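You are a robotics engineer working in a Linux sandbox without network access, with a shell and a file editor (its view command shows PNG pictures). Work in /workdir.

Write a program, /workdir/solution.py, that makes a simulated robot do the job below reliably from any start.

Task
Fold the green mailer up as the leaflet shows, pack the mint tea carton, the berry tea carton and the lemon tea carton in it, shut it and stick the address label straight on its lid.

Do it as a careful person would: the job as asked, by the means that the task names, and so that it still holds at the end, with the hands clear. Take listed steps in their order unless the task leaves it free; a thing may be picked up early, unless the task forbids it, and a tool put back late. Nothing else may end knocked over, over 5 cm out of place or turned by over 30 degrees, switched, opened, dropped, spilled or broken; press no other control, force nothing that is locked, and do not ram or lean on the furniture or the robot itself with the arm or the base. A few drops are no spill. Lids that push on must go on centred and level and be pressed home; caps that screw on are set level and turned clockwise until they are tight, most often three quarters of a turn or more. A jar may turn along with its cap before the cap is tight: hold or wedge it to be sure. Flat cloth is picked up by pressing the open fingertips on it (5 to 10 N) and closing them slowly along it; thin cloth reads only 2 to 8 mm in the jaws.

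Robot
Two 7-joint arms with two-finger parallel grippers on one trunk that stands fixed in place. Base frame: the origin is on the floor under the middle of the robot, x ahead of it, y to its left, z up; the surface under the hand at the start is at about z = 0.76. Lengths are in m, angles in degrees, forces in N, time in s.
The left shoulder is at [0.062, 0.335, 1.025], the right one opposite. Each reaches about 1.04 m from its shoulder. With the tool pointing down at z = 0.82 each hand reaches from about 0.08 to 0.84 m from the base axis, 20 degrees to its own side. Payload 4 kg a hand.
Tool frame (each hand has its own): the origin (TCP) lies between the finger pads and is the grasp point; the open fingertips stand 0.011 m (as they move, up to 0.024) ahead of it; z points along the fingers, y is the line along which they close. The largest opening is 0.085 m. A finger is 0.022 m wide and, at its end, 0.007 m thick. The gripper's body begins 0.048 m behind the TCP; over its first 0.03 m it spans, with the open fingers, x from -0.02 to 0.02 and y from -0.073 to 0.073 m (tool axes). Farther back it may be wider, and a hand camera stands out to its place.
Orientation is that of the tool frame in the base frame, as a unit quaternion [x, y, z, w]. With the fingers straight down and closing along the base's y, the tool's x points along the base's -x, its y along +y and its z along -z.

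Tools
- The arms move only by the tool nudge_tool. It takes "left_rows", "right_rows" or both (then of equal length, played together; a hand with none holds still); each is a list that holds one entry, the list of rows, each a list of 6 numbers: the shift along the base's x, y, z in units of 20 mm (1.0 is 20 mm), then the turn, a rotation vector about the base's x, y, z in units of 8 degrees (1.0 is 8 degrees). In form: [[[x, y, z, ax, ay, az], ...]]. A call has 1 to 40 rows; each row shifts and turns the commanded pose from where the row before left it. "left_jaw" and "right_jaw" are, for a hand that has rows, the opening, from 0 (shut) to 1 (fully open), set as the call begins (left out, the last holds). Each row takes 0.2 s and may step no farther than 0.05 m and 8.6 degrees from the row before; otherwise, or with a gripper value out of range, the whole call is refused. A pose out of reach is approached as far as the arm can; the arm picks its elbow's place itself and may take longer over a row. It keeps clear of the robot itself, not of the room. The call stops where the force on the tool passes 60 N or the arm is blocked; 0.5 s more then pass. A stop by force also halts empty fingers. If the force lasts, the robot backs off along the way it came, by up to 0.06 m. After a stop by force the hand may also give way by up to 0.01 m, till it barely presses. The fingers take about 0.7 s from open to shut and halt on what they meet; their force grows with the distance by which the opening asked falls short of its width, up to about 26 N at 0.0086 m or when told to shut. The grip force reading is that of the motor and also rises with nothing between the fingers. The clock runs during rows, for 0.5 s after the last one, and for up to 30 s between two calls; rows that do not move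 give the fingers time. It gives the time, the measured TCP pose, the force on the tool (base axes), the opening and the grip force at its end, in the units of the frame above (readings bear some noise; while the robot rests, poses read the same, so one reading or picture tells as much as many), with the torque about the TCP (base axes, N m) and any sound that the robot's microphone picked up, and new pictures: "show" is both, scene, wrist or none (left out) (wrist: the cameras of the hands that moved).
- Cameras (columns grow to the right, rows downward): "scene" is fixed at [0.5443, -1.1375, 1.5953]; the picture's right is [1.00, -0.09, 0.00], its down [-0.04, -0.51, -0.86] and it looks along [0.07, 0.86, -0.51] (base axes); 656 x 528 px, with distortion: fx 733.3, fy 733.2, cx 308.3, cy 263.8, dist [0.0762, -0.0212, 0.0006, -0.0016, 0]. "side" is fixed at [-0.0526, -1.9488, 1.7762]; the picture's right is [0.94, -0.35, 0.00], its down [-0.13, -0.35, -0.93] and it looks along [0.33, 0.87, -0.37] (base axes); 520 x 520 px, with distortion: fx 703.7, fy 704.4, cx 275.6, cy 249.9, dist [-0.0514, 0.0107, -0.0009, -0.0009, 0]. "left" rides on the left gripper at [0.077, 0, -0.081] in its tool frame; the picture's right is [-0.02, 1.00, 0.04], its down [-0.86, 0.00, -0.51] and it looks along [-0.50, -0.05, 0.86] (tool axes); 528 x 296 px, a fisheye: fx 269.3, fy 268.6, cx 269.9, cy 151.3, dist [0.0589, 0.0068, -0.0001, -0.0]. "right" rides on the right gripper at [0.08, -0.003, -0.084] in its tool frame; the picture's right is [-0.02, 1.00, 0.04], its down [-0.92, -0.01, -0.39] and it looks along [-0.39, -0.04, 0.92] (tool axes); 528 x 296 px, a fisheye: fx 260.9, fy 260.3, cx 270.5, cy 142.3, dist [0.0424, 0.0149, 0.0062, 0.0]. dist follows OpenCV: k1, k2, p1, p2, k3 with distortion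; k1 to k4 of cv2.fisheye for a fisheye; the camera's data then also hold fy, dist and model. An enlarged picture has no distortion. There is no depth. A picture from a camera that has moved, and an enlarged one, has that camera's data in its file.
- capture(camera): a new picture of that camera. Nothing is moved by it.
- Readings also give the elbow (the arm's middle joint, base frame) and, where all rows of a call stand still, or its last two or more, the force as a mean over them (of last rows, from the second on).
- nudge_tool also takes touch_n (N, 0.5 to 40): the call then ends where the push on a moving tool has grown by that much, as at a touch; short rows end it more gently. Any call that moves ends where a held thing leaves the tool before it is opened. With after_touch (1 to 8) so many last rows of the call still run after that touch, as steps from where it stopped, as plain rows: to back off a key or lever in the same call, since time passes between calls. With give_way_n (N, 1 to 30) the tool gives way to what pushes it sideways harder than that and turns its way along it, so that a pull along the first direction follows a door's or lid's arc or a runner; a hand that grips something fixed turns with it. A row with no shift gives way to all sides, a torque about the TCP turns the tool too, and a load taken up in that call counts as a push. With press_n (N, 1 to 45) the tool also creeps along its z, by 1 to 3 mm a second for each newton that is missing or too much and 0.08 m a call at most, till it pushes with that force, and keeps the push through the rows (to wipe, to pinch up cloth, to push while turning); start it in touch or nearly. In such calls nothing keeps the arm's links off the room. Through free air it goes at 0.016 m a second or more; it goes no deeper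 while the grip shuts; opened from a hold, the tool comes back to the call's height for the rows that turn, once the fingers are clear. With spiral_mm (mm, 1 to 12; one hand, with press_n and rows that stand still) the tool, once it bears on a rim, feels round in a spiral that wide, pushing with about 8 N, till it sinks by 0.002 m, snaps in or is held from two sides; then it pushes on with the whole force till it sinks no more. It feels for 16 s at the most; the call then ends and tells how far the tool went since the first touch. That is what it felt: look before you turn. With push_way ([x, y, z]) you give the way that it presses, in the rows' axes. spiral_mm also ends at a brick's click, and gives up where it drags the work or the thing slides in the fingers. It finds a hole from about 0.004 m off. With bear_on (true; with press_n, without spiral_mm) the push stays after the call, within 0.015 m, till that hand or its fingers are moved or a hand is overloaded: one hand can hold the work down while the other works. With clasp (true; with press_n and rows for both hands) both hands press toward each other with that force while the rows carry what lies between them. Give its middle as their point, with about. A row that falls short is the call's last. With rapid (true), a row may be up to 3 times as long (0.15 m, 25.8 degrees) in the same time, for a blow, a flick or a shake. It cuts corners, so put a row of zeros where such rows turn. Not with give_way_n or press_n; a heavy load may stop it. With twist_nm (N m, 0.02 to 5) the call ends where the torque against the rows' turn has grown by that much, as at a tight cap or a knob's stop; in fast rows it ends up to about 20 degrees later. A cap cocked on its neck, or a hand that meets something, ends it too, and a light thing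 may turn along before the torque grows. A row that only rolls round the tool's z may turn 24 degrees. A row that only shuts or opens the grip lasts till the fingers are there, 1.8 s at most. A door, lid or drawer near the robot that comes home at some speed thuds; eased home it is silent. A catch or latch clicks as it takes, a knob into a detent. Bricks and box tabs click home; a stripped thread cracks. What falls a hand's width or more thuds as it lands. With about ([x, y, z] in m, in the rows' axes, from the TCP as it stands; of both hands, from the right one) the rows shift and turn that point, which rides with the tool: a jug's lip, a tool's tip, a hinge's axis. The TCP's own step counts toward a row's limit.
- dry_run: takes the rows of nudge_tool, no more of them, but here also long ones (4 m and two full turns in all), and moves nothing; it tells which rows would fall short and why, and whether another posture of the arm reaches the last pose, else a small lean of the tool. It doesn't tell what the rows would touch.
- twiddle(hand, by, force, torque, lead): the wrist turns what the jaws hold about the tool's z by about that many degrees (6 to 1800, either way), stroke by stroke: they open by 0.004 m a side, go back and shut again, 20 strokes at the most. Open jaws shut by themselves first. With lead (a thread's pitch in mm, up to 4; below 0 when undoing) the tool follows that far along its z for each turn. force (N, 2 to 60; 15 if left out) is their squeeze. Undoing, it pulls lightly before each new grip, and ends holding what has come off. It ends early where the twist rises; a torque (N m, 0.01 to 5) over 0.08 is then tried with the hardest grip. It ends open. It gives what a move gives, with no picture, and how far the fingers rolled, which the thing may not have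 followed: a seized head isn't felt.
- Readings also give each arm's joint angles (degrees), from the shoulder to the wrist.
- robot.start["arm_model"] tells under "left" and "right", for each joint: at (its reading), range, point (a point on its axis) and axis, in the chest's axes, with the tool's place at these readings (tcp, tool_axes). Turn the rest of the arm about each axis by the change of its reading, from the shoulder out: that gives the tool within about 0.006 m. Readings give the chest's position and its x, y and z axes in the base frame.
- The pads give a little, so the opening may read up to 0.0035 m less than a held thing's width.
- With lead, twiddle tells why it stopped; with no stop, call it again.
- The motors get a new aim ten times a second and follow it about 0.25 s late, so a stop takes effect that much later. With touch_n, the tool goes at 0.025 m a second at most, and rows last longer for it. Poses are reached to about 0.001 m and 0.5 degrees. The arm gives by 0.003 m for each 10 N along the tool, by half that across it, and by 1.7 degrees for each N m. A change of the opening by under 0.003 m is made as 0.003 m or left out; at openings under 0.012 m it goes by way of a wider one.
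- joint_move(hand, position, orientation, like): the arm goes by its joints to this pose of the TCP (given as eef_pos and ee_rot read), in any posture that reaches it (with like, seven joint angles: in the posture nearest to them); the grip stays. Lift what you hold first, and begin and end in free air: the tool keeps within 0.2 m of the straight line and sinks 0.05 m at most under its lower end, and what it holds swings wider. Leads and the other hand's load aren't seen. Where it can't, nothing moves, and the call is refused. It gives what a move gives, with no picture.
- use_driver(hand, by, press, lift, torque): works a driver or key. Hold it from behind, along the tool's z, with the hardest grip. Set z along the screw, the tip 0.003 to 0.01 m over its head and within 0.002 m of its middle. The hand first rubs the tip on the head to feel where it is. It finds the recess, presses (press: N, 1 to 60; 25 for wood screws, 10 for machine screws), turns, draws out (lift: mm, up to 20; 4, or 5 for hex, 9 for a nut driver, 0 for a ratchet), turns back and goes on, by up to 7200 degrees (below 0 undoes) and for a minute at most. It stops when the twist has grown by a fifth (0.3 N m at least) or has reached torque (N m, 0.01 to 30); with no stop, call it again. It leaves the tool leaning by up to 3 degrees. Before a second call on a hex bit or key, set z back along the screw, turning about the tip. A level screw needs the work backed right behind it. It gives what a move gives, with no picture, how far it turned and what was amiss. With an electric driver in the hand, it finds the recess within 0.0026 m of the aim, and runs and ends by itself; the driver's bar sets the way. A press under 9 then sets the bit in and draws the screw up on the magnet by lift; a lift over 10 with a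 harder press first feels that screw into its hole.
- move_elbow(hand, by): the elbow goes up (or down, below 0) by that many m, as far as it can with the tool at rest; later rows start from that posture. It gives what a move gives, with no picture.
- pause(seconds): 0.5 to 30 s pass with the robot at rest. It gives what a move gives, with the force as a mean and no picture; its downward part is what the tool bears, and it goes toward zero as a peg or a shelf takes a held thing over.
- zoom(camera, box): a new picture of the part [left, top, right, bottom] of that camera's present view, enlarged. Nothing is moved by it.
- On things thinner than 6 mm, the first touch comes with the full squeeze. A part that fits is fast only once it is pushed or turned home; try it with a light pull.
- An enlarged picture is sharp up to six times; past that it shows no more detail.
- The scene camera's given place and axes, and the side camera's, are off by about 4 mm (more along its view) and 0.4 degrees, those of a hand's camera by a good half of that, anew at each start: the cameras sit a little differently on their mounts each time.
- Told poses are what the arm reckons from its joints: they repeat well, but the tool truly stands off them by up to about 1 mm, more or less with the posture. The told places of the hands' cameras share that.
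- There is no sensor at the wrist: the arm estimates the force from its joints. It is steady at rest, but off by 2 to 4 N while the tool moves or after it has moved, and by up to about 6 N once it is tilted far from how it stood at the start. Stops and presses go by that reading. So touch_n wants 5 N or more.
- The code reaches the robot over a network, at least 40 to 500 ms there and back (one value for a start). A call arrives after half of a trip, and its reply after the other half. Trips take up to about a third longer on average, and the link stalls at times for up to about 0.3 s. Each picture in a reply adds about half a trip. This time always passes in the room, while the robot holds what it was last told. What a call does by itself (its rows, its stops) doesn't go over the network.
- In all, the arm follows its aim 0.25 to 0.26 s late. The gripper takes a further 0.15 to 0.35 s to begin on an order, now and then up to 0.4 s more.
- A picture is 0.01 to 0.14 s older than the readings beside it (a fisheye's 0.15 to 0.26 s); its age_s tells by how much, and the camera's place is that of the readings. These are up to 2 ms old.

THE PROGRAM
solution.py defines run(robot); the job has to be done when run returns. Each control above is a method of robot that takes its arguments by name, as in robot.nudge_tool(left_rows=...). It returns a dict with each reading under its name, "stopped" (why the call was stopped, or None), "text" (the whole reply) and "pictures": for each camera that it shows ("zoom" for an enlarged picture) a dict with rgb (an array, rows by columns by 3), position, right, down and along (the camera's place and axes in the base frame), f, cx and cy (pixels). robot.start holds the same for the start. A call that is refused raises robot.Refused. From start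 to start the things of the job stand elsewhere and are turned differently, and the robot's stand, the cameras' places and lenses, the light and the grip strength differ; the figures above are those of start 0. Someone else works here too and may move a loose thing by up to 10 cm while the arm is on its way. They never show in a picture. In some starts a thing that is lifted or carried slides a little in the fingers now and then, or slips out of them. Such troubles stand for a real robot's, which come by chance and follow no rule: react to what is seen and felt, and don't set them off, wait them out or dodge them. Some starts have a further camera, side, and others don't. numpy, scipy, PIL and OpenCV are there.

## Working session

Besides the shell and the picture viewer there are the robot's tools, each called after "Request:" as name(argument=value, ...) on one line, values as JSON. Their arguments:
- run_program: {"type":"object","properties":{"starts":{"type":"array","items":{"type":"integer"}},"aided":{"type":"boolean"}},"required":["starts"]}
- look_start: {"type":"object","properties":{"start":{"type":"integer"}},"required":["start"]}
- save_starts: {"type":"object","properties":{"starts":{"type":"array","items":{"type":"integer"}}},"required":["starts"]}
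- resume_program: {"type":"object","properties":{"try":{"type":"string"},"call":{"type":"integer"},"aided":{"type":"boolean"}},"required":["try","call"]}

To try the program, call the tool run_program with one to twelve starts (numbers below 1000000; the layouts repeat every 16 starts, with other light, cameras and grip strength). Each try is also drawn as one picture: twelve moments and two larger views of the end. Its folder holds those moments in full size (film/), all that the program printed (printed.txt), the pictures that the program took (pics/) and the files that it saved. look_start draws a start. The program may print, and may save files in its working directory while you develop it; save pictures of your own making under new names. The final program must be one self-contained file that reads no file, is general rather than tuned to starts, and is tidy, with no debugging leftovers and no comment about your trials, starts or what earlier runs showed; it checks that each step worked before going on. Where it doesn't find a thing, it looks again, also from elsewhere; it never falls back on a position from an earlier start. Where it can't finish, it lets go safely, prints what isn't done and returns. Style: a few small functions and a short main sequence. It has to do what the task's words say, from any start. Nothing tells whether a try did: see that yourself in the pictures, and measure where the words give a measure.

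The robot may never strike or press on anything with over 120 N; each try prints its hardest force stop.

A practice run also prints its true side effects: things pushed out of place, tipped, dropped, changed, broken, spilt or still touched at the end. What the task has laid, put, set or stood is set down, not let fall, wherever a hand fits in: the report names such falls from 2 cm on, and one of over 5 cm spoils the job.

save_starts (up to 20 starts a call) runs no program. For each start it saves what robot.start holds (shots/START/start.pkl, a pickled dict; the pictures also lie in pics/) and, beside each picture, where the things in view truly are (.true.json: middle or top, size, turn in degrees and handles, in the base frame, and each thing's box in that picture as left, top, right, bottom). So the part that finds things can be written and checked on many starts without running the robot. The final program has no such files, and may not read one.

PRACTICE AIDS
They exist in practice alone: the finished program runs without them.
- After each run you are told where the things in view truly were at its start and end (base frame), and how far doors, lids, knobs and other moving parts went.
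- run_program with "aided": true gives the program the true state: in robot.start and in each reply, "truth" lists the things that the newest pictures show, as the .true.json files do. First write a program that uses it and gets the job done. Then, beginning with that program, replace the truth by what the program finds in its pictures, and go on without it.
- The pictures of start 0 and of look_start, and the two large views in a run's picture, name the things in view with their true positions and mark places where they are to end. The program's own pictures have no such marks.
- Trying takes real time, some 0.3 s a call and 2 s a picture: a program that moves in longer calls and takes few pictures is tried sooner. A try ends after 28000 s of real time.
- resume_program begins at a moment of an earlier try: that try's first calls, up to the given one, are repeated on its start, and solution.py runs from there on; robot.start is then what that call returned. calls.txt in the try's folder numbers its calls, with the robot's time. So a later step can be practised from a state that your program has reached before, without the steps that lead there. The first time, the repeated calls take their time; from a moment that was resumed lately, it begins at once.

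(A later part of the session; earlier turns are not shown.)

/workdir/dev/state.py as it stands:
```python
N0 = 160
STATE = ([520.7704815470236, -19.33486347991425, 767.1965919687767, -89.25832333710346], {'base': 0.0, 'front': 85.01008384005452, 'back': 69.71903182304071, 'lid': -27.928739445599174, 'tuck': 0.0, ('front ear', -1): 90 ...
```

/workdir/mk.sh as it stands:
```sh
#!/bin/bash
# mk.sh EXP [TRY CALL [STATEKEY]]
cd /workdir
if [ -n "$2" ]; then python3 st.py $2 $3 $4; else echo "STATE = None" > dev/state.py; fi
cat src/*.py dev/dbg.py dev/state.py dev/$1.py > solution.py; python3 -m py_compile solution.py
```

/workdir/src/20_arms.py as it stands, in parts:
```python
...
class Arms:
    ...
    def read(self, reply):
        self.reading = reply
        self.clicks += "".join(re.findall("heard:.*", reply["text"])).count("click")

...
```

```bash
cd /workdir && cat src/40_vision.py src/45_common.py
```

```text
def channels(rgb):
    return np.moveaxis(rgb, -1, 0)


def green(rgb):
    r, g, b = channels(rgb)
    return (g > 1.12 * r + 2) & (g > 1.02 * b)


def dark(rgb):
    light = rgb.max(axis=2)
    return light < 0.42 * np.percentile(light, 75)


def black(rgb):
    light = rgb.max(axis=2)
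    return (light < 0.55 * np.percentile(light, 75)) & (rgb.min(axis=2) > 0.68 * light)


def white(rgb):
    least = cv2.morphologyEx(rgb.min(axis=2), cv2.MORPH_CLOSE, np.ones((7, 7)))
    return least > 0.58 * np.percentile(least, 97)


def framed(hue, leeway):
    """The test for a pale panel in a frame of that hue, as on the top of a tea carton."""
    def panels(rgb):
        hues, saturations, _ = channels(cv2.cvtColor(rgb, cv2.COLOR_RGB2HSV))
        frame = (np.abs((hues - hue + 180) % 360 - 180) < leeway) & (saturations > (0.42 if hue < 90 else 0.12))
        least, found = rgb.min(axis=2), []
        for level in np.percentile(least, 99) * np.array([0.45, 0.55, 0.65, 0.75]):
            for blob in cv2.findContours(np.uint8(least > level), cv2.RETR_LIST, cv2.CHAIN_APPROX_SIMPLE)[0]:
                if 150 < -cv2.contourArea(blob, True) < 20000:
                    hull = cv2.convexHull(blob)
                    inner = paint([hull], frame.shape)
                    if frame[cv2.dilate(inner, np.ones((7, 7))) > inner].mean() > 0.4:
                        found.append(hull)
        return paint(found, frame.shape) > 0
    return panels


CARTONS = {"mint": framed(165, 50), "berry": framed(325, 42), "lemon": framed(48, 18)}


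class Camera:
    """What is learnt about a hand's camera: the error of its given place (mm) and turn (degrees), and its colour cast."""

    def __init__(self):
        self.error, self.gains = np.zeros(6), np.ones(3, np.float32)


class View:
    """One picture of a hand's camera."""

    def __init__(self, picture, camera):
        self.picture, self.camera = picture, camera
        self.raw = cv2.GaussianBlur(picture["rgb"].astype(np.float32), (0, 0), 0.7)
        self.given = shift(np.multiply(picture["position"], 1000))
        self.given[:3, :3] = np.column_stack([picture[axis] for axis in ("right", "down", "along")])

    @property
    def rgb(self):
        return self.raw * self.camera.gains

    @property
    def pose(self):
        error = shift(self.camera.error[:3])
        error[:3, :3] = Rotation.from_rotvec(self.camera.error[3:], degrees=True).as_matrix()
        return self.given @ error

    def pixels(self, points):
        x, y, z = np.moveaxis(apply(np.linalg.inv(self.pose), points), -1, 0)
        radius = np.hypot(x, y) + 1e-9
        angle = np.minimum(np.arctan2(radius, z), 1.6)
        scale = angle * np.polyval([*self.picture["dist"][::-1], 1], angle ** 2) / radius
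        return np.stack([self.picture["f"] * scale * x + self.picture["cx"], self.picture["fy"] * scale * y + self.picture["cy"]], -1)

    def cast(self, points, height):
        """Where the lines of sight through the points meet a level plane."""
        eye = self.pose[:3, 3]
        return eye + (points - eye) * (eye[2] - height) / np.maximum(eye[2] - points[:, 2:], 30)


def sample(image, pixels, outside=np.nan):
    return cv2.remap(image.astype(np.float32), pixels.astype(np.float32), None, cv2.INTER_LINEAR, borderValue=(outside,) * 3)


def level_grid(middle, reach, cell):
    """Points on a level plane; columns run along x and rows along y."""
    line = np.arange(-reach, reach + 1, cell)
    x, y = np.meshgrid(line, line)
    return np.dstack([x, y, 0 * x]) + middle


def paint(outlines, shape):
    image = np.zeros(shape[:2], np.uint8)
    for outline in outlines:
        cv2.fillPoly(image, [np.round(outline * 16).astype(np.int32)], 1, shift=4)
    return image.astype(np.float32)


def beads(corners, spacing=6):
    """Points along a closed outline."""
    corners = np.asarray(corners, float)
    edges = zip(corners, np.roll(corners, -1, axis=0))
    return np.vstack([np.linspace(a, b, int(np.linalg.norm(b - a) / spacing) + 1, endpoint=False) for a, b in edges])


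OUTLINES = {name: beads([(u, v, 1.5) for u, v in panel[3]]) for name, panel in PANELS.items()}


def mailer_faces(pose, angles=None):
    return [apply(pose @ panel, OUTLINES[name]) for name, panel in panel_poses(angles or {}).items()]


def search(views, colour, faces, guess, turns, reach, cell=4):
    """The best rough match of a shape, shifted by up to `reach` and turned by any of `turns` from a guess."""
    middle, best = guess[:3, 3], (-np.inf, guess)
    shadows = {(view, angle): [view.cast(face, middle[2])[:, :2] - middle[:2] for face in faces(guess @ turn(Z, angle))]
               for view in views for angle in turns}
    half = int(min(max(np.abs(face).max() for shadow in shadows.values() for face in shadow), 320) / cell) + 5
    grid = level_grid(middle, half * cell + reach, cell)
    seen = {view: sample(colour(view.rgb) - 0.35, view.pixels(grid), 0) for view in views}
    for angle in turns:
        shapes = {view: paint([face / cell + half for face in shadows[view, angle]], (2 * half + 1,) * 2) for view in views}
        shapes = {view: 2 * shape - cv2.dilate(shape, np.ones((9, 9))) for view, shape in shapes.items()}
        _, score, _, (column, row) = cv2.minMaxLoc(sum(cv2.matchTemplate(seen[view], shapes[view], cv2.TM_CCORR) for view in views))
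        if score > best[0]:
            best = score, shift(column * cell - reach, row * cell - reach, 0) @ guess @ turn(Z, angle)
    return best[1]


def sharpen(view, places, normals):
    """Moves points near an edge to where the colour is halfway between those on its two sides."""
    for _ in range(2 if len(places) else 0):
        colours = sample(view.rgb, places[:, None] + normals[:, None] * np.linspace(-2.5, 2.5, 11)[:, None])
        colours = colours - colours[:, -1:]
        share = (colours * colours[:, :1]).sum(axis=2) / ((colours[:, :1] ** 2).sum(axis=2) + 1e-9)
        places = places + normals * np.nan_to_num(np.clip(share, 0, 1).mean(axis=1) - 0.5)[:, None] * 5.5
    return places


def match_edges(view, colour, faces, reach):
    """Pairs points on a shape's silhouette with the nearest edges of a colour.

    Returns the points' indices, their normals, the edges' offsets along these and how many points were in plain sight."""
    mask, outlines = colour(view.rgb), [view.pixels(face) for face in faces]
    normals = []
    for outline in outlines:
        along = (np.roll(outline, -1, 0) - np.roll(outline, 1, 0)) * np.sign(cv2.contourArea(outline.astype(np.float32), True))
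        normals.append(along[:, ::-1] * [1, -1] / (np.linalg.norm(along, axis=1, keepdims=True) + 1e-9))
    points, normals = np.vstack(outlines), np.vstack(normals)
    across = lambda image, offsets: sample(image, points[:, None] + normals[:, None] * np.reshape(offsets, (-1, 1)))
    ground = ~mask if colour is white else ~mask & ~dark(view.rgb)
    rim = (across(paint(outlines, mask.shape), [2, 4]).sum(axis=1) < 0.3) & (across(mask | ground, [3])[:, 0] > 0.5)
    offsets = np.arange(-reach - 1, reach + 2)
    inside = across(mask, offsets) > 0.5
    beyond = ~inside & (across(ground, offsets + 1) > 0.5)
    edges = inside[:, :-3] & inside[:, 1:-2] & beyond[:, 2:-1] & beyond[:, 3:]
    index = np.flatnonzero(rim & edges.any(axis=1))
    step = 1 + np.argmin(np.where(edges[index], np.abs(offsets[1:-2] + 0.5), np.inf), axis=1)
    places = points[index] + normals[index] * (offsets[step, None] + 0.5)
    return index, normals[index], (sharpen(view, places, normals[index]) * normals[index]).sum(axis=1), rim.sum()


def refine(views, colour, faces, start, spread, reaches=(14, 8, 4, 3)):
    """Fits the values that `faces` takes to the edges seen; returns them and the share of the silhouette that agrees."""
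    values = start = np.array(start, float)

    def gaps(values):
        points = np.vstack(faces(values))
        places = [view.pixels(points[match[0]]) for view, match in zip(views, matches)]
        return np.concatenate([(place * match[1]).sum(axis=1) - match[2] for place, match in zip(places, matches)])

    for reach in reaches:
        matches = [match_edges(view, colour, faces(values), reach) for view in views]
        now = gaps(values)
        slopes = np.column_stack([(gaps(values + nudge) - now) / 0.01 for nudge in np.diag(spread) * 0.01])
        change = np.zeros(len(values))
        for _ in range(8):
            weighted = slopes.T / (1 + ((now + slopes @ change) * 4 / reach) ** 2)
            change = -np.linalg.solve(weighted @ slopes + 2 * np.eye(len(values)), weighted @ now + 2 * (values - start) / spread)
        values = values + change * spread
    return values, np.sum(np.abs(gaps(values)) < 1.5) / max(sum(match[3] for match in matches), 20)


def placed(x, y, z, yaw):
    return shift(x, y, z) @ turn(Z, yaw)


def place_of(pose):
    return np.r_[pose[:3, 3], bearing(pose[:, 0])]


def find_blank(views, cameras):
    """Finds the flat mailer, which also shows how the cameras sit on the hands and how they render colours."""
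    def faces(values):
        cameras[LEFT].error, cameras[RIGHT].error = values[4:10], values[10:]
        return mailer_faces(placed(*values[:4]))

    rough = search(views, green, mailer_faces, shift(540, 0, 760), range(0, 360, 6), 300, 6)
    spread = [20, 20, 15, 10] + [2, 2, 3, 0.25, 0.25, 0.25] * 2
    values, agreement = refine(views, green, faces, np.r_[place_of(rough), np.zeros(12)], spread, (14, 8, 5, 3, 3))
    if agreement < 0.7:
        return None
    for camera in cameras.values():
        shade = np.median(np.vstack([view.raw[green(view.raw)] for view in views if view.camera is camera]), axis=0)
        camera.gains = np.float32([0.68, 1, 0.79] * (shade[1] / shade))
    return placed(*values[:4])


def block_faces(pose, length, width, height):
    """The top and the sides of a block whose top's middle is at the pose."""
    top = np.array([(-1, -1, 0), (1, -1, 0), (1, 1, 0), (-1, 1, 0)]) * (length / 2, width / 2, 0)
    sides = [(a, b, b - height * Z, a - height * Z) for a, b in zip(top, np.roll(top, 1, axis=0)) if height]
    share = np.linspace(0, 1, 12, endpoint=False)[:, None]
    return [apply(pose, np.vstack([a + (b - a) * share for a, b in zip(face, np.roll(face, -1, axis=0))])) for face in [top] + sides]


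def find_block(views, colour, size, guess, reach, slack):
    """Finds a level block; `slack` tells how unsure its top's height and its size are. Returns its pose, size and agreement."""
    rough = search(views, colour, lambda pose: block_faces(pose, *size), guess, range(-90, 90, 10), reach, 3)
    faces = lambda values: block_faces(placed(*values[:4]), *values[4:], size[2])
    values, agreement = refine(views, colour, faces, [*place_of(rough), *size[:2]], [10, 10, slack[0], 10, slack[1], slack[1]], (10, 6, 3, 3))
    return placed(*values[:4]), values[4:], agreement


def clearance_map(views, pose):
    """A function that tells how far the flat mailer would lie from the dark things beside it."""
    cell, blank = 4, mailer_faces(pose)
    grid = level_grid(pose[:3, 3], 520, cell)
    cells = lambda points: (points - grid[0, 0])[:, :2] / cell
    free = cv2.dilate(paint(map(cells, blank), grid.shape), np.ones((5, 5))) > 0
    free |= grid[..., 0] < np.vstack(blank)[:, 0].min() + 40
    for view in views:
        light = sample(view.rgb[..., 1], view.pixels(grid))
        free |= light > 0.7 * np.nanpercentile(light, 75)
    free = cv2.morphologyEx(free.astype(np.uint8), cv2.MORPH_CLOSE, np.ones((3, 3)))
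    distance = cell * (cv2.distanceTransform(free, cv2.DIST_L2, 5) - cv2.distanceTransform(1 - free, cv2.DIST_L2, 5))
    outline = np.vstack(list(OUTLINES.values()))
    return lambda pose: sample(distance, cells(apply(pose, outline))[None], 0).min()


class Mailer:
    """What is known of the mailer: its pose, the angles of its creases and the room around it."""

    def __init__(self):
        self.pose, self.angles = placed(540, 0, 760, -90), dict.fromkeys(PANELS, 0)
        self.home = self.clearance = None

    @property
    def table(self):
        return self.pose[2, 3]

    def place(self, x=WORK_X):
        """A pose square to the robot, in the lane where the mailer is worked on."""
        return placed(x, self.home[1], self.table, -90)

    def squeeze(self, pose, margin=18):
        return 10 * max(0, margin - self.clearance(pose))

    def fit(self, views, guess, shape):
        """Fits the pose, and the angles that `shape` gives a guess for, to the views."""
        bent = lambda values: self.angles | dict(zip(shape, values[4:]))
        faces = lambda values: mailer_faces(placed(*values[:4]), bent(values))
        values, agreement = refine(views, green, faces, [*place_of(guess), *shape.values()], [10, 10, 0.01, 5] + [10] * len(shape))
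        seen('mailer', views, faces(values), agreement, placed(*values[:4]), dict(zip(shape, values[4:])))
        return agreement, placed(*values[:4]), bent(values)

    def locate(self, views, shapes=({},)):
        """Measures the mailer anew; `shapes` holds the crease angles that it may have by now."""
        guess, loose = self.pose, {name: self.angles[name] for name in LOOSE if 3 < abs(self.angles[name]) != 90}
        for _ in range(2):
            agreement, pose, angles = max((self.fit(views, guess, loose | shape) for shape in shapes), key=lambda fit: fit[0])
            if agreement > 0.6:
                self.pose, self.angles = pose, angles
                return True
            guess = search(views, green, lambda pose: mailer_faces(pose, self.angles | shapes[0]), guess, range(-30, 31, 6), 132)
        return False


def both(paths, **options):
    return arms.move_both({hand: [box.pose @ pose for pose in path] for hand, path in paths.items()}, **options)


def go(hand, path, **options):
    """Moves a hand along poses given in the mailer's frame."""
    return both({hand: path}, **options)


def travel(hand, pose, height=130, **options):
    arms.travel({hand: box.pose @ pose}, box.table + height, **options)


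def local(hand):
    return np.linalg.inv(box.pose) @ arms.pose(hand)


def rise(hand, distance=60, **options):
    return arms.move(hand, [shift(0, 0, distance) @ arms.pose(hand)], **options)


def downward(hand):
    """The way to press straight down: its slant makes up for the way the arm gives."""
    return unit(0.35 * unit((shoulder(hand) - arms.pose(hand)[:3, 3]) * (1, 1, 0)) - Z).tolist()


def press(hand, force, path=(), **options):
    """Presses down and keeps pressing, along the path if there is one."""
    way = downward(hand)
    arms.move(hand, [arms.pose(hand)] * 8 + list(path), press_n=force, push_way=way, bear_on=True, **options)
    arms.exits[hand] = None, [-50 * arms.pose(hand)[:3, :3].T @ way]


def pinch(hand, thickness=3):
    width = arms.grip(hand, 0); note('taken')
    if abs(width - thickness) > 1.7:
        raise Unfinished("the fingers missed the card")


def take(hand, grip, opening=45, way=((0, 0, -60),), thickness=3):
    """Pinches the card; the hand comes in, and later leaves, by the `way` (in the tool's frame)."""
    path = [grip @ shift(offset) for offset in reversed(way)] + [grip]
    travel(hand, path[0], height=205, jaw=opening)
    arms.exits[hand] = opening, way
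    go(hand, path, stride=14)
    pinch(hand, thickness)


def let_go(*hands):
    """Ends the hands' grips or presses; each hand goes back the way it came."""
    for hand in hands:
        opening, way = arms.exits.pop(hand, (None, ()))
        if opening:
            arms.grip(hand, opening)
        path = [arms.pose(hand) @ shift(offset) for offset in way]
        arms.move(hand, path)
        if path and np.linalg.norm((path[-1] - arms.pose(hand))[:3, 3]) > 5:
            arms.move(hand, path[-1:])


def lookout(hand, ahead=-20):
    return tool(box.pose[:3, 3] + (ahead, -hand * 165, 215), leaning(-hand * Y, 20), -hand * Y)


def find_mailer(*shapes):
    """Takes the hands off the mailer and looks at it, from other places too if need be."""
    let_go(*reversed(list(arms.exits)))
    for ahead in (-20, -80, 50):
        arms.travel({hand: lookout(hand, ahead) for hand in NAME}, box.table + 215, jaw=85)
        if box.locate(arms.look(*NAME), shapes or ({},)):
            return
    raise Unfinished("the mailer was not seen in the shape that it should have by now")


def persist(step, *arguments, tries=3):
    """Repeats a step until its own checks pass."""
    for left in reversed(range(tries)):
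        try:
            return step(*arguments)
        except Unfinished as trouble:
            log('   RETRY', step.__name__, trouble)
            if not left:
                raise


def fold(step, hand, shape, tries=4):
    """Repeats a folding step until it goes through and the creases are seen to stay near their angles in `shape`."""
    for _ in range(tries):
        before, trouble = dict(box.angles), None
        try:
            step(hand)
        except Unfinished as error:
            trouble = error; log('   TROUBLE', step.__name__, trouble)
        find_mailer(*({name: before[name] + (shape[name] - before[name]) * share for name in shape} for share in (1, 0.5, 0)[:1 + 2 * bool(shape)]))
        if not trouble and all(box.angles[name] > angle - 15 for name, angle in shape.items() if angle > 0):
            return
    raise trouble or Unfinished("a crease sprang back")


def survey():
    """Finds the flat mailer and returns the views of the table."""
    for x, y in ((530, 0), (470, 60), (590, -60)):
        views = []
        for side, camera in ((135, Y), (200, -Y)):
            arms.travel({hand: tool((x, y - hand * side, 1020), -Z, hand * camera) for hand in NAME}, 1000, jaw=85)
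            views += arms.look(*NAME)
        pose = find_blank(views, arms.cameras)
        if pose is not None:
            box.pose = pose; seen('mailer', views, mailer_faces(pose), 1, pose)
            return views
    raise Unfinished("the flat mailer was not found")


def feel_table(hand, place):
    """Touches the flat card to learn the table's height."""
    pose = tool(place, -Z, hand * box.pose[1, :3])
    travel(hand, shift(0, 0, 16) @ pose, jaw=0)
    if not go(hand, [shift(0, 0, -12) @ pose], stride=1, touch_n=6):
        raise Unfinished("the table was not felt")
    box.pose[2, 3] = apply(arms.pose(hand), (0, 0, TIP))[2] - 3; note('felt')


def choose_home():
    """Where the blank has room to lie square to the robot, as far from the tall things on the left as it can."""
    nearest = max(485, np.vstack(mailer_faces(box.pose))[:, 0].min() + 75)
    cost = lambda x, y: box.squeeze(placed(x, y, 0, -90)) + box.squeeze(placed(WORK_X, y, 0, -90)) + x + 0.2 * abs(y + 90)
    return min((cost(x, y), x, y) for x in nearest + np.array([0, 12, 24]) for y in box.pose[1, 3] + np.arange(-120, 121, 4))[1:]


def way_home():
    first, last = (place_of(pose @ shift(HUB)) for pose in (box.pose, box.place(box.home[0])))
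    first[3] = wrap(first[3], -90)
    path = [placed(*state) @ shift(-HUB) for state in np.linspace(first, last, int(abs(first[3] + 90) / 15) + 2)[1:]]
    detour = lambda pose: min(range(-60, 61, 6), key=lambda y: box.squeeze(shift(0, y, 0) @ pose) + abs(y))
    return [shift(0, detour(pose), 0) @ pose for pose in path[:-1]] + [path[-1] @ turn(Z, np.clip(-90 - first[3], -4, 4))]


def slide_blank(path):
    """Presses both hands' fingertips on the blank and draws it along the path."""
    midway = turn(Z, wrap(place_of(path[-1])[3] - place_of(box.pose)[3]) / 2) @ box.pose
    across = midway[:3, :3].T @ -Y
    tips = {hand: tool(hand * 96 * across, leaning(hand * across, 8), hand * across) for hand in NAME}
    arms.travel({hand: box.pose @ shift(0, 0, 12) @ tip for hand, tip in tips.items()}, box.table + 130, jaw=0)
    arms.move_both({hand: [pose @ shift(0, 0, -0.5) @ tip for pose in [box.pose] * 3 + path] for hand, tip in tips.items()}, stride=10)
    box.pose = path[-1]; note('slid', arms.force(LEFT))
    both({hand: [shift(0, 0, 30) @ tip] for hand, tip in tips.items()}, loaded=True)


def square_blank():
    """Turns the flat mailer square to the robot; returns the first views of the table."""
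    views = survey()
    box.clearance = clearance_map(views, box.pose)
    box.home = choose_home(); log('   home', np.array(box.home))
    feel_table(RIGHT, (0, 0, 0))
    for _ in range(12):
        find_mailer()
        if np.abs(place_of(np.linalg.inv(box.place(box.home[0])) @ box.pose) / (16, 16, 1, 6)).max() < 1:
            return views
        slide_blank(way_home()[:3])
    raise Unfinished("the flat mailer did not follow the fingers")
```

```bash
cd /workdir && cat src/50_fold.py src/60_pack.py
```

```text
def hold_down(hand):
    pose = tool((0, 35, 6), leaning(hand * X, 28), Y, (0, 6.5 * hand, TIP))
    travel(hand, pose @ shift(0, 0, -30), jaw=0)
    go(hand, [pose])
    press(hand, 43)


def lift_front_edge(hand):
    """Lifts the flat front wall half way, by the friction of a finger's pad on its cut edge."""
    corner = (0, -hand * 42.5, fingertip(85))
    at = lambda angle, radius: tool(apply(turn(-X, angle, FRONT), (hand * 26, -54 - radius, -0.7)), leaning(-Y, 4), -hand * X, corner)
    radius = lambda: np.linalg.norm((apply(local(hand), corner) - FRONT)[1:])
    travel(hand, shift(0, 0, 4) @ at(0, 76), height=45, jaw=85)
    go(hand, [at(0, 76), at(0, 61)], stride=1.5); note('touch', radius())
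    edge = radius()
    go(hand, [at(angle, edge - 10) for angle in steps(0, 50, 1.3)], loaded=True); note('lifted', radius())
    lifted = radius() > edge - 6
    go(hand, [shift(0, -28, 8) @ local(hand)], loaded=True)
    if not lifted:
        raise Unfinished("the front wall did not come up")


def push_front_wall(hand):
    def at(angle, radius=52):
        place = apply(turn(-X, angle, FRONT), (hand * 25, -54 - radius, 0))
        return tool(place, leaning(-Y, np.interp(angle, [40, 110], [45, 15])), -hand * X, (0, 6.5 * hand, TIP))

    rise(hand, 10, jaw=0)
    travel(hand, at(14, 100), height=55)
    go(hand, [at(13, 80), at(18, 62)] + [at(angle) for angle in steps(30, 120, 10)], stride=10)
    go(hand, [at(angle) for angle in steps(122, 148, 2)], touch_n=15); note('over')
    arms.wait(8)
    go(hand, [at(angle) for angle in steps(125, 55, 10)] + [at(55, 95)])


def fold_front_wall(hand):
    hold_down(-hand)
    if box.angles["front"] < 12:
        feel_table(hand, (hand * 30, -70, 0))
        lift_front_edge(hand)
    push_front_wall(hand)


def front_grip(hand, angle=88, lean=40):
    flat = tool((hand * 42, -54 - 55, 1.5), (-hand * sin(lean), cos(lean), 0), -hand * X, (0, 0, 0))
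    return turn(-X, angle, FRONT) @ flat


def take_front(hand, pose):
    """Takes the mailer by its front wall and slides it to the pose."""
    if not arms.holding[hand]:
        take(hand, front_grip(hand))
    box.pose = pose
    go(hand, [front_grip(hand)], stride=8)


def lid_grip(hand, wall=90, lid=-35, rise=15):
    flat = tool((hand * (91 - 0.2 * rise), 180 + rise, 1.5), (-hand * cos(rise), -sin(rise), 0), Y, (0, 0, 0))
    return turn(X, wall, BACK) @ turn(X, lid, LID) @ flat


PAST_WING = (-4, 0, -14), (72, 0, -35)


def take_lid(hand, wall, lid):
    """Takes the lid, coming in along its plane so that the wrist stays close, and brings it to these angles."""
    now = box.angles["back"], box.angles["lid"]
    take(hand, lid_grip(hand, *now), 70, PAST_WING)
    go(hand, [lid_grip(hand, *angles) for angles in np.linspace(now, (wall, lid), 8)], stride=8); note('lid')


def rolled(hand, angle, reach=232):
    """The blank tipped up on the side of `hand`, about the end of its other side."""
    return turn(-hand * Y, angle, (-hand * reach, 0, 0))


def both_grips(hand, roll, sag, wall, lid, front):
    """The poses of one hand on the lid and of the other on the front wall."""
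    return {hand: rolled(hand, roll) @ turn(-X, sag, FRONT) @ lid_grip(hand, wall, lid, 5), -hand: rolled(hand, roll) @ front_grip(-hand, front)}


def bend_back(hand, *states, **options):
    poses = [both_grips(hand, *state) for ends in zip(states, states[1:]) for state in np.linspace(*ends, 13)]
    both({side: [pose[side] for pose in poses] for side in NAME}, **options); note('bent', arms.force(hand))


def fold_back_wall(hand):
    """Tips the blank so that `hand` can take the lid, and bends the back wall well past upright."""
    take_front(-hand, box.place(min(box.home[0], WORK_X - 10)))
    states = [(0, 0, box.angles["back"], box.angles["lid"], 88)]
    if both_grips(hand, *states[0])[hand][2, 3] < 80:
        states = [(24, 10.5, *states[0][2:]), (17, 4, 35, -20, 100)]
    tipping = [rolled(hand, angle) @ front_grip(-hand) for angle in steps(0, states[0][0], 3)]
    go(-hand, tipping); note('rolled')
    try:
        take(hand, both_grips(hand, *states[0])[hand], 70, [(0, 0, -70)])
    except Unfinished:
        let_go(hand)
        go(-hand, tipping[::-1], touch_n=10)
        raise
    upright, rest = (0, 0, 115, -35, 80), (0, 0, 85, -35, 88)
    bend_back(hand, *states, (0, 0, 62, -20, 92), upright)
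    arms.exits[hand] = 70, PAST_WING
    bend_back(hand, upright, (0, 0, 150, -62, 72), touch_n=15)
    arms.wait(8)
    bend_back(hand, upright, rest)
    box.pose = box.place()
    both({side: [pose] for side, pose in both_grips(hand, *rest).items()}, stride=8)


def ear_grip(hand, wall, angle):
    way, lean, rise = (-1, -15, 88) if wall == "front" else (1, 29, 72)
    flat = tool((hand * (125.5 - way * 1.5), way * 96, 1.5), (-hand * sin(lean), -way * cos(lean), 0), -way * hand * X)
    return panel_poses({wall: rise, (wall + " ear", hand): angle})[wall + " ear", hand] @ flat


def fold_ears(hand):
    stretch = lambda pose: max(0, wrist_reach(hand, pose @ ear_grip(hand, "back", 153)) - 712)
    places = [shift(x, y, 0) @ box.place() for x in range(-70, 1, 10) for y in range(-30, 31, 5)]
    take_front(-hand, min(places, key=lambda pose: stretch(pose) + box.squeeze(pose, 8) + np.linalg.norm(pose - box.place()) / 10))
    for wall in ("front", "back"):
        if not box.angles[wall + " ear", hand]:
            take(hand, ear_grip(hand, wall, 0), 36)
            go(hand, [ear_grip(hand, wall, angle) for angle in steps(0, 153, 8)]); note('ear')
            arms.wait(6)
            go(hand, [ear_grip(hand, wall, angle) for angle in steps(150, 90, 8)])
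            box.angles[wall + " ear", hand] = 90
            let_go(hand)
    take_front(-hand, box.place())


def side_finger(hand, u, z, lean, opening=0):
    """The pose with the tip of the inner finger at `u`, `z`, midway along the side wall."""
    return tool((hand * u, 0, z), leaning(hand * X, lean) + 0.15 * Y, Y, (0, -hand * (opening / 2 + 3), TIP))


def side_sweep(hand, first=36):
    """Carries the side wall's far end up along its arc."""
    return [side_finger(hand, 88 + 122 * cos(a), 122 * sin(a), np.interp(a, [36, 84], [45, 25])) for a in steps(first, 84, 8)]


def raise_side(hand):
    """Tips the mailer so that `hand` gets under the side wall, and creases that wall upright."""
    tipping = [rolled(hand, angle, 88.2) @ front_grip(-hand) for angle in steps(0, 21, 4)]
    sweep = side_sweep(hand)
    take_front(-hand, box.place())
    travel(hand, side_finger(hand, 250, 100, 45), height=150, jaw=0)
    go(-hand, tipping); note('tipped')
    go(hand, [side_finger(hand, 220, 85, 45), sweep[0]], stride=10)
    arms.exits[hand] = None, [(0, 0, -40)]
    go(-hand, tipping[::-1]); note('level')
    if arms.force(-hand)[2] > 16:
        raise Unfinished("the mailer slid in the fingers")
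    go(hand, sweep, stride=8); note('up')
    arms.wait(6)
    go(hand, sweep[::-1], stride=12)


def wall_grip(hand):
    return side_finger(hand, 50.8, 30, 0, 62)


def hold_square(hand):
    """Holds the mailer by a finished side wall, or else by its lid with the back wall upright."""
    if box.angles["inner", hand]:
        return take(hand, wall_grip(hand), 35, thickness=9.5)
    take_front(-hand, box.place())
    take_lid(hand, 89, -35)
    rise(hand, -12, stride=1, touch_n=6)
    rise(hand, -5); note('borne')
    let_go(-hand)


def seat_tabs(hand):
    """Pinches the side wall flat, eases the grip so that the tabs sink into their slots, and pushes it down."""
    arms.grip(hand, 26)
    go(hand, [side_finger(hand, 52, 12, 0, 62)], stride=2)
    for _ in range(8):
        if arms.grip(hand, 0) < 11:
            break
        note('stalled')
        arms.grip(hand, arms.opening(hand) + 3.5)
    arms.grip(hand, 10)
    pinch(hand, 9.5)
    arms.move(hand, [arms.pose(hand)] * 8, press_n=45, push_way=downward(hand)); note('pressed')
    arms.grip(hand, 10)


def roll_in(hand):
    """Rolls the side wall's inner half over the ears."""
    hold_square(-hand)
    sweep = side_sweep(hand, min(box.angles["outer", hand] - 4, 36))
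    travel(hand, sweep[0] @ shift(0, 0, -40), height=170, jaw=0)
    go(hand, sweep, stride=10); note('up')
    arms.grip(hand, 62)
    arms.exits[hand] = 25, [(0, 0, -85)]
    stroke = (52, 105, 22), (42, 88, 20), (39, 72, 20), (42, 55, 15), (46, 38, 6), (50.8, 22, 0)
    go(hand, [side_finger(hand, *place, 62) for place in stroke], stride=6); note('down')
    seat_tabs(hand)
    box.angles |= dict.fromkeys(["front", "back", ("outer", hand), ("top", hand), ("inner", hand)], 90)


def lock_tabs(hand, clicks):
    """Presses on the side wall until both of its tabs have clicked home."""
    for v in (0, -28, 28, 0):
        if arms.clicks < clicks + 2:
            pose = tool((hand * 83, v, 77))
            travel(hand, pose, height=110, jaw=0)
            press(hand, 45); note('top', apply(local(hand), (0, 0, TIP)))
            let_go(hand)
    if arms.clicks < clicks + 2:
        raise Unfinished("a side wall's tabs did not click home")


def fold_tray():
    fold(fold_front_wall, RIGHT if box.pose[1, 3] > -30 else LEFT, {"front": 83})
    fold(fold_back_wall, LEFT, {"back": 72, "lid": -25})
    for hand in NAME:
        fold(fold_ears, hand, {})
    for hand in NAME:
        fold(raise_side, hand, {("outer", hand): 45})
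    for hand in (RIGHT, LEFT):
        clicks = arms.clicks
        fold(roll_in, hand, {})
        lock_tabs(hand, clicks)


def lid_part(name, lid=-8, angle=0):
    return panel_poses({"back": 90, name: angle, "lid": lid})[name]


def fold_tuck(hand):
    def at(angle):
        flap = lid_part("tuck", angle=angle)
        return tool(apply(flap, (hand * 25, 272, 0)), leaning(hand * X, 30), Y, (11 * np.clip(3 * flap[1, 2], -1, 1), 0, TIP))

    travel(hand, shift(0, 30, 0) @ at(0), height=260, jaw=0)
    go(hand, [shift(0, 8, 0) @ at(0)] + [at(angle) for angle in steps(30, 85, 10)], stride=8); note('tuck')
    arms.wait(6)
    go(hand, [at(angle) for angle in steps(85, 25, 15)] + [shift(0, 0, 35) @ at(25), shift(hand * 60, -120, 35) @ at(25)]); note('free')


def wing_grip(hand, lid, angle, lean=20):
    return lid_part(("wing", hand), lid, angle) @ tool((hand * 116.6, 192, 1.5), (-hand * sin(lean), -cos(lean), 0), -hand * X)


def fold_flaps():
    take_lid(LEFT, 90, -8)
    fold_tuck(RIGHT)
    take(RIGHT, wing_grip(RIGHT, -8, 0), way=[(0, 0, -40)])
    arms.grip(LEFT, 45)
    go(LEFT, [shift(-20, 0, 0) @ local(LEFT)])
    take(LEFT, wing_grip(LEFT, -8, 0), way=[(0, 0, -40)])
    swing = lambda *ends: both({hand: [wing_grip(hand, *state) for state in np.linspace(*ends, 12)] for hand in NAME}, stride=8)
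    swing((-8, 0), (0, 91)); note('wings')
    y = box.pose[1, 3] / 2
    box.pose = placed(560, y, box.table, bearing((360, y)) - 90)
    swing((0, 91), (47, 91)); note('wings')
    leave_wing(LEFT)
    box.pose = box.pose @ shift(0, 2, 0)
    travel(LEFT, astride(LEFT, 42, 48), height=195, jaw=50); note('astride')
    leave_wing(RIGHT)


def leave_wing(hand):
    arms.exits[hand] = 18, np.array([(0, -36, 0), (hand * 28, -36, 0)]) @ local(hand)[:3, :3]
    let_go(hand); note('free')


def pin_box(hand):
    pose = tool((hand * 83.5, 15, 76), leaning(hand * X, 20), hand * X, (-11, 0, TIP))
    travel(hand, shift(hand * 10, 0, 15) @ pose, height=110, jaw=0)
    go(hand, [pose])
    press(hand, 28); note('pinned', apply(local(hand), (-11, 0, TIP)))


def on_lid(hand, lid, v, lean):
    """The pose, with the jaws 50 mm open, whose rear fingertip lies on the lid."""
    place = apply(lid_part("lid", lid), (0, v, 0))
    return tool(place, leaning(-Y, lean) - 0.45 * hand * X, hand * X, (11, -hand * 25, fingertip(50)))


def astride(hand, lid, tuck):
    """The pose with one fingertip on the lid and the other on its tuck flap."""
    slant = np.degrees(np.arcsin(37 * sin(tuck) / 50))
    return on_lid(hand, lid, 228.5 + 37 * cos(tuck) - 50 * cos(slant), lid - 90 + slant)


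def shut_lid(hand=LEFT):
    pin_box(-hand)
    go(hand, [astride(hand, *state) for state in [(46, 85), (46, 100), (46, 114), (56, 114), (64, 112)]], stride=5); note('in')
    go(hand, [on_lid(hand, *state) for state in [(64, 190, 0), (70, 200, -10), (80, 200, -10), (86, 200, -10)]], stride=4); note('down')
    press(hand, 15); note('pressed')
    arms.wait(8); note('held')
    box.angles = dict.fromkeys(PANELS, 90)
    find_mailer({"lid": 90})


def over_carton(carton, height):
    """The left hand with its fingertips `height` above a carton's top, closing across its width."""
    heading = wrap(place_of(carton)[3], -70, 180)
    return within_reach(LEFT, tool(carton[:3, 3] + height * Z, -Z, np.array([cos(heading), sin(heading), 0]), (0, 0, fingertip(55))))


def spot_carton(name, views, guess, reach, slack=2):
    pose, size, agreement = find_block(views, CARTONS[name], CARTON, guess, reach, (slack, 3))
    seen(name + ' tea carton', views, block_faces(pose, *size, 0), agreement, pose, size)
    return (pose, size[0] * 0.68) if agreement > 0.5 else (None, None)


def find_carton(name):
    """Searches the table for a carton and ends with the left hand right above it."""
    for x, y in ((540, 330), (540, 200), (660, 400), (420, 400), (540, 30)):
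        guess = placed(x, y + box.pose[1, 3], box.table + 25, -90)
        for height, reach in ((200, 270), (100, 132), (100, 132), (100, 132)):
            arms.travel({LEFT: over_carton(guess, height)}, box.table + (260 if height > 100 else 150), jaw=85)
            pose, width = spot_carton(name, arms.look(LEFT), guess, reach)
            if pose is None:
                break
            if height == 100 and np.linalg.norm((pose - guess)[:2, 3]) < 20:
                return pose, width
            guess = pose
    raise Unfinished(f"the {name} tea carton was not found")


def pick_carton(name):
    carton, width = find_carton(name)
    arms.move(LEFT, [over_carton(carton, 40)] * 4 + [over_carton(carton, 8)], jaw=width + 8)
    arms.exits[LEFT] = width + 8, [(0, 0, -90)]
    arms.move(LEFT, [over_carton(carton, -30)], stride=2, touch_n=6)
    depth = (over_carton(carton, 0) - arms.pose(LEFT))[2, 3]; note('down', depth)
    rise(LEFT, np.clip(depth - 13, 1, 3))
    arms.grip(LEFT, width - 6); note('grasped', width, arms.reading['left_grasp_force'])
    if depth < 7 or not arms.holding[LEFT]:
        raise Unfinished(f"the fingers missed the {name} tea carton")


def pack_carton(name, layer):
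    """Lays a carton on the stack in the middle of the mailer."""
    let_go(LEFT)
    pick_carton(name)
    place, above = shift(0, 4, 20 + 17 * layer), tool((0, 4, 112), point=(0, 0, 0))
    rise(LEFT, 30, stride=8)
    box.locate(arms.look(RIGHT))
    travel(LEFT, above, height=115, stride=20); note('above')
    go(LEFT, [shift(0, 0, 17 * layer - 76) @ above], stride=10); note('low')
    if not rise(LEFT, -22, stride=1.5, touch_n=5):
        raise Unfinished(f"the {name} tea carton found no footing")
    note('set', local(LEFT)[:3, 3])
    let_go(LEFT)
    go(LEFT, [shift(0, 0, 50) @ above])
    carton, _ = spot_carton(name, arms.look(LEFT), box.pose @ place, 30)
    if carton is None or np.abs(carton - box.pose @ place)[:2, 3].max() > 10:
        raise Unfinished(f"the {name} tea carton does not lie in its place")


def pack_cartons():
    find_mailer()
    for layer, name in enumerate(CARTONS):
        persist(pack_carton, name, layer)
    find_mailer()


def spot_label(views, guess, reach, slack=2):
    pose, size, agreement = find_block(views, white, LABEL, guess, reach, (slack, 0.5))
    seen('address label', views, block_faces(pose, *size, 0), agreement, pose, size)
    return placed(*pose[:3, 3], wrap(place_of(pose)[3], place_of(guess)[3], 180)) if agreement > 0.5 else None


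def find_label(views):
    """Finds the label where it stands out against its dark feeder."""
    feeder, *_ = find_block(views, black, FEEDER, shift(540, box.pose[1, 3] - 330, box.table + 60), 210, (1, 1))
    label, views = placed(feeder[0, 3] - 55, feeder[1, 3], box.table + 75, -90), []
    for back, height in ((130, 80), (100, 55)):
        eye = apply(label, (0, -back, height))
        arms.travel({RIGHT: tool(eye - 45 * Y, -Z, Y)}, box.table + 170, jaw=85)
        views += arms.look(RIGHT)
        label = spot_label(views, label, 120)
        if label is None:
            raise Unfinished("the address label was not found")
    return label


def label_grip(slant, tilt=0):
    """A grip on the corner of the label's free end, in the label's frame."""
    outward = np.array([cos(slant), -sin(slant), 0])
    return tool((13, -23, 0), leaning(outward, 90 - tilt), np.cross(Z, outward))


def pick_label(label, slant):
    grip = label @ label_grip(slant, 12)
    arms.travel({RIGHT: label @ shift(45 * cos(slant), -45 * sin(slant), 0) @ label_grip(slant, 12)}, box.table + 160, jaw=22); note('pre')
    arms.move(RIGHT, [grip], stride=8)
    arms.grip(RIGHT, 0); note('gripped')
    arms.move(RIGHT, [shift(10 * Z - 25 * label[:3, 1]) @ grip], stride=3)


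def fingers_on_label(u, v, height):
    return LABEL_PLACE @ tool((u, v, height), -Z, -X)


def stick_label(views):
    label = find_label(views)
    slant = np.clip(place_of(label)[3] + 118, 0, 45)
    pick_label(label, slant)
    shown = LABEL_PLACE @ shift(-25, 0, 70)
    travel(RIGHT, shown @ label_grip(slant), height=140); note('shown')
    views = arms.look(LEFT)
    box.locate(views)
    label = spot_label(views, box.pose @ shown, 30)
    grip = label_grip(slant); log('   in hand', label is not None and place_of(np.linalg.inv(arms.pose(RIGHT) @ np.linalg.inv(grip)) @ label))
    tilt = 3 + bearing((48 + 38 * cos(slant) + 58 * sin(slant), 33))
    laid = LABEL_PLACE @ turn(-grip[:3, 0], tilt, (-25, 35, 0)) @ grip
    go(RIGHT, [shift(0, 0, 20) @ laid, shift(0, 0, 1.5) @ laid], stride=6); note('laid')
    travel(LEFT, fingers_on_label(-16, 27, 8), height=160, jaw=0)
    arms.grip(RIGHT, 8)
    press(LEFT, 12); note('pressed')
    go(RIGHT, [shift(25 * cos(slant), -25 * sin(slant), 4) @ laid], stride=2)
    arms.move(RIGHT, [arms.pose(RIGHT) @ shift(0, 0, -60)])
    for u, v in ((12, 25), (12, 8), (-12, 8), (-12, -8), (12, -8), (12, -25), (-12, -25)):
        let_go(LEFT)
        go(LEFT, [fingers_on_label(u, v, 10), fingers_on_label(u, v, 2)])
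        press(LEFT, 12)
    find_mailer({"lid": 90})
    spot_label(arms.look(*NAME), box.pose @ LABEL_PLACE, 60)
```

```bash
cd /workdir && cat dev/dbg.py dev/x1.py st.py brief.py see.sh
```

```text
import pickle, time, sys
from PIL import Image
np.set_printoptions(precision=1, suppress=True, linewidth=200)
LOG = open('log.txt', 'w')
SHORT = {'front wall': 'F', 'back wall': 'B', 'lid': 'lid', 'tuck flap': 'tuck'}
for _s in ('left', 'right'):
    for _a, _b in (('front ear', 'fe'), ('back ear', 'be'), ('outer wall', 'o'), ('wall top', 't'), ('inner wall', 'i'), ('lid wing', 'w')):
        SHORT[_s + ' ' + _a] = _s[0].upper() + _b
N0 = 0
class Spy:
    def __init__(s, robot):
        s.r = robot; s.start = robot.start; s.Refused = robot.Refused; s.n = N0; s.last = robot.start; s.hand = 'right'; s.all = {}
        s.truth = {t['name']: t for t in robot.start.get('truth', [])}; s.cams = dict(robot.start.get('pictures') or {})
    def __getattr__(s, name):
        def call(**kw):
            if 'box' in globals(): remember()
            r = getattr(s.r, name)(**kw); s.n += 1
            if 'truth' in r: s.truth = {t['name']: t for t in r['truth']}
            if name in ('nudge_tool', 'pause'): s.all = {}
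            s.all.update(s.truth); EVER.update(s.truth)
            if 'clock' in r: s.last = r
            for h in ('left', 'right'):
                if h + '_rows' in kw: s.hand = h
            if name not in ('zoom', 'capture'):
                extra = [l[:150] for l in r['text'].split('\n') if not l.startswith(('left_', 'right_', 'left j', 'right j', 'chest', 'clock')) and 'as much as was asked' not in l]
                if extra: log('   !', s.n, name, extra)
            return r
        return call
def log(*a): print(*a, file=LOG, flush=True)
def parts(d):
    DONE = {'l': box.angles.get(('inner', LEFT)) and arms.clicks >= 4 or N0 > 200, 'r': box.angles.get(('inner', RIGHT)) and arms.clicks >= 2 or N0 > 200}
    return ' '.join(f"{SHORT.get(k[13:], k)}={t['now']:.0f}" for k, t in sorted(d.items()) if 'now' in t and abs(t['now']) > (7 if k.endswith('ear') else 2.5) and not (k.endswith('ear') and 85 < t['now'] < 95) and not (DONE.get(k[13]) and k.endswith(('r wall', 'top'))))
def boxerr():
    m = spy.truth.get('green mailer')
    if not m or getattr(box, 'pose', None) is None: return ''
    p = apply(np.linalg.inv(box.pose), np.multiply(m['centre'], 1000))
    return f"box({p[0]:.0f},{p[1]:.0f},{p[2]:.0f},{(m['yaw'] - np.degrees(np.arctan2(box.pose[1, 0], box.pose[0, 0])) + 180) % 360 - 180:.0f},t{m['tilt']})"
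JR = np.array([[-175, 175], [-126, 126], [-175, 175], [2, 145], [-175, 175], [-117, 117], [-175, 175]])
def joints():
    out = ''
    for h in ('left', 'right'):
        q = np.array(spy.last[h + '_joint angles']); m = np.minimum(q - JR[:, 0], JR[:, 1] - q)
        out += ''.join(f' {h[0]}j{i + 1}={q[i]:.0f}' for i in np.where(m < 10)[0])
    return out
def note(*a):
    remember()
    h = spy.hand; r = spy.last
    R = box.pose[:3, :3] if getattr(box, 'pose', None) is not None else np.eye(3)
    k = LEFT if h == 'left' else RIGHT
    e = R.T @ (arms.pose(k) - arms.aim[k])[:3, 3]
    f = lambda v: '(' + ','.join(f'{x:.0f}' for x in v) + ')'
    log(f"#{spy.n}", *[f'{x:.1f}' if isinstance(x, float) else x for x in a], h[0], 'F' + f(R.T @ r[h + '_contact_force']), 'e' + f(e), f"w{r[h + '_gripper_width'] * 1000:.1f}", boxerr(), parts(spy.truth), joints())
def keep(name, p):
    Image.fromarray(p['rgb']).save(name + '.png'); pickle.dump((p, {k: v for k, v in spy.last.items() if k != 'pictures'}, spy.truth), open(name + '.pkl', 'wb'))
def snap(name, size=380, at=(0, 20, 80), cam='scene', world=None):
    pic = spy.cams.get(cam) or spy.capture(camera=cam)['pictures'][cam]
    spy.cams[cam] = pic
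    P = (apply(box.pose, at) if world is None else np.asarray(world)) / 1000; d = P - pic['position']; z = d @ pic['along']
    c = np.array([pic['cx'] + pic['f'] * (d @ pic['right']) / z, pic['cy'] + pic['f'] * (d @ pic['down']) / z]); h = size / 2000 * pic['f'] / z
    H, W = pic['rgb'].shape[:2]; hw = h * W / H
    r = spy.zoom(camera=cam, box=[int(max(0, c[0] - hw)), int(max(0, c[1] - h)), int(min(W, c[0] + hw)), int(min(H, c[1] + h))])
    im = r['pictures']['zoom']['rgb'].copy(); cv2.putText(im, f'{spy.n} {name}', (5, 25), 0, 0.9, (255, 0, 0), 2)
    Image.fromarray(im).save(f's{spy.n:03d}_{name}.png')
    allparts()
def allparts(cams=None):
    d = {}; cams = cams or ('scene', 'left' if spy.hand == 'right' else 'right', spy.hand)
    for c in cams:
        spy.capture(camera=c); d.update(spy.truth)
    ALL.update(d); log('      all:', parts(d))
ALL = {}
class Box: pose = None
def true_pose():
    m = spy.truth['green mailer']
    ax = [t['axis'] for k, t in spy.truth.items() if k.endswith('right outer wall')]
    return shift(m['centre'][0] * 1000, m['centre'][1] * 1000, m['foot_top_z'][0] * 1000) @ turn(Z, m['yaw'])
def setup(robot):
    global spy, arms, box
    spy = Spy(robot); arms = Arms(spy); box = Mailer()

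def run(robot):
    import traceback
    setup(robot)
    if STATE: restore(STATE)
    try: main()
    except Exception:
        log(traceback.format_exc().strip().split('\n')[-1], [f.name + str(f.lineno) for f in traceback.extract_tb(sys.exc_info()[2])]); snap('fail')
    try: result()
    except Exception as e: log('no result', e)
    pickle.dump(SEEN, open('seen.pkl', 'wb')); pickle.dump(STATES, open('states.pkl', 'wb'))
def hush():
    try: spy.r.zoom(camera='scene', box=[0, 0, 40, 32])
    except Exception: pass


class Abort(Exception): pass
SEEN = []; STATES = {}
def remember():
    STATES[spy.n] = (place_of(box.pose).tolist(), {k: float(v) for k, v in box.angles.items()}, {h: (c.error.tolist(), c.gains.tolist()) for h, c in arms.cameras.items()}, {h: bool(v) for h, v in arms.holding.items()}, {h: (o, np.array(w).tolist()) for h, (o, w) in arms.exits.items()})
def restore(st):
    box.pose, box.angles = placed(*st[0]), st[1]; arms.holding = st[3]; arms.exits = st[4]
    for h, (e, g) in st[2].items(): arms.cameras[h].error, arms.cameras[h].gains = np.array(e), np.float32(g)
def short(k): return {'front': 'F', 'back': 'B'}.get(k, k) if isinstance(k, str) else 'LxR'[k[1] + 1] + k[0][0]
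def seen(name, views, faces, q, pose, more=''):
    t = spy.all.get('green mailer' if name == 'mailer' else name); e = ''
    if t:
        T = placed(t['centre'][0] * 1000, t['centre'][1] * 1000, t['foot_top_z'][name != 'mailer'] * 1000, t['yaw']); e = place_of(np.linalg.inv(T) @ pose); e[3] = wrap(e[3], 0, 180)
        e = f"err {e} tilt {t['tilt']}" + ('' if name == 'mailer' else f" size {t['size'][0] * 1000:.0f}x{t['size'][1] * 1000:.0f}")
    if isinstance(more, dict): more = ' '.join(f'{short(k)}={v:.0f}' for k, v in more.items()) + ' | ' + parts(spy.all)
    log(f'#{spy.n} [{len(SEEN)}] see {name[:7]} q={q:.2f}', place_of(pose if name == 'mailer' else np.linalg.inv(box.pose) @ pose), e, more)
    SEEN.append((name, [(v.picture, v.camera.error, v.camera.gains) for v in views], faces, pose, dict(spy.all), dict(box.angles)))

EVER = {}
def rel(name):
    m, t = EVER['green mailer'], EVER[name]
    T = lambda t, k: placed(t['centre'][0] * 1000, t['centre'][1] * 1000, t['foot_top_z'][k] * 1000, t['yaw'])
    return f"{name[:5]} {place_of(np.linalg.inv(T(m, 0)) @ T(t, 1)).round()} t{t['tilt']}"
def result():
    if EVER: log('RESULT', *[rel(n) for n in ('mint tea carton', 'berry tea carton', 'lemon tea carton', 'address label')], parts(EVER))
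    hush()
def main():
    views = persist(square_blank)
    fold_tray()
    pack_cartons()
    fold_flaps()
    shut_lid()
    stick_label(views)
import sys,pickle
S=pickle.load(open(f'/workdir/runs/{sys.argv[1]}/states.pkl','rb')); n=int(sys.argv[2])
k=max([k for k in S if k<=n] or [min(S)]) if len(sys.argv)<4 else int(sys.argv[3])
open('/workdir/dev/state.py','w').write(f'N0 = {n}\nSTATE = {S[k]!r}\n'); print('state',k,'for call',n)
import sys,glob,re,os
tail=int(sys.argv[1]) if len(sys.argv)>1 else 4
runs=sorted(glob.glob('/workdir/runs/[0-9]*_start*')); n=sys.argv[2] if len(sys.argv)>2 else os.path.basename(runs[-1])[:3]
for d in runs:
    if not os.path.basename(d).startswith(n): continue
    L=open(d+'/log.txt').read().rstrip().split('\n'); print('==',os.path.basename(d),len(L))
    for i,l in enumerate(L):
        hot=re.search(r'TROUBLE|RETRY|RESULT|   ! (?!\d+ nudge_tool \[.heard: click, click.\])| [lr]j\d=',l)
        if hot or i>=len(L)-tail: print(l[:190].replace('  ',' '))
#!/bin/bash
cd $(/workdir/last.sh ${3:-1} | head -1); cat log.txt; ls s[0-9]*.png >/dev/null 2>&1 && python3 /workdir/mont.py /workdir/pics/a.png ${1:-3} ${2:-0.6} s[0-9]*.png
```

```bash
cd /workdir && python3 - <<'E'
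import re
s=open('dev/dbg.py').read()
s=s.replace("{h: (o, np.array(w).tolist()) for h, (o, w) in arms.exits.items()})","{h: (o, np.array(w).tolist()) for h, (o, w) in arms.exits.items()}, None if box.home is None else [float(v) for v in box.home], arms.clicks)")
s=s.replace("arms.holding = st[3]; arms.exits = st[4]","arms.holding = st[3]; arms.exits = st[4]; box.home = st[5]; arms.clicks = st[6]; box.clearance = lambda pose: 50")
open('dev/dbg.py','w').write(s)
E
./mk.sh x1; echo ok
```

```text
ok
```

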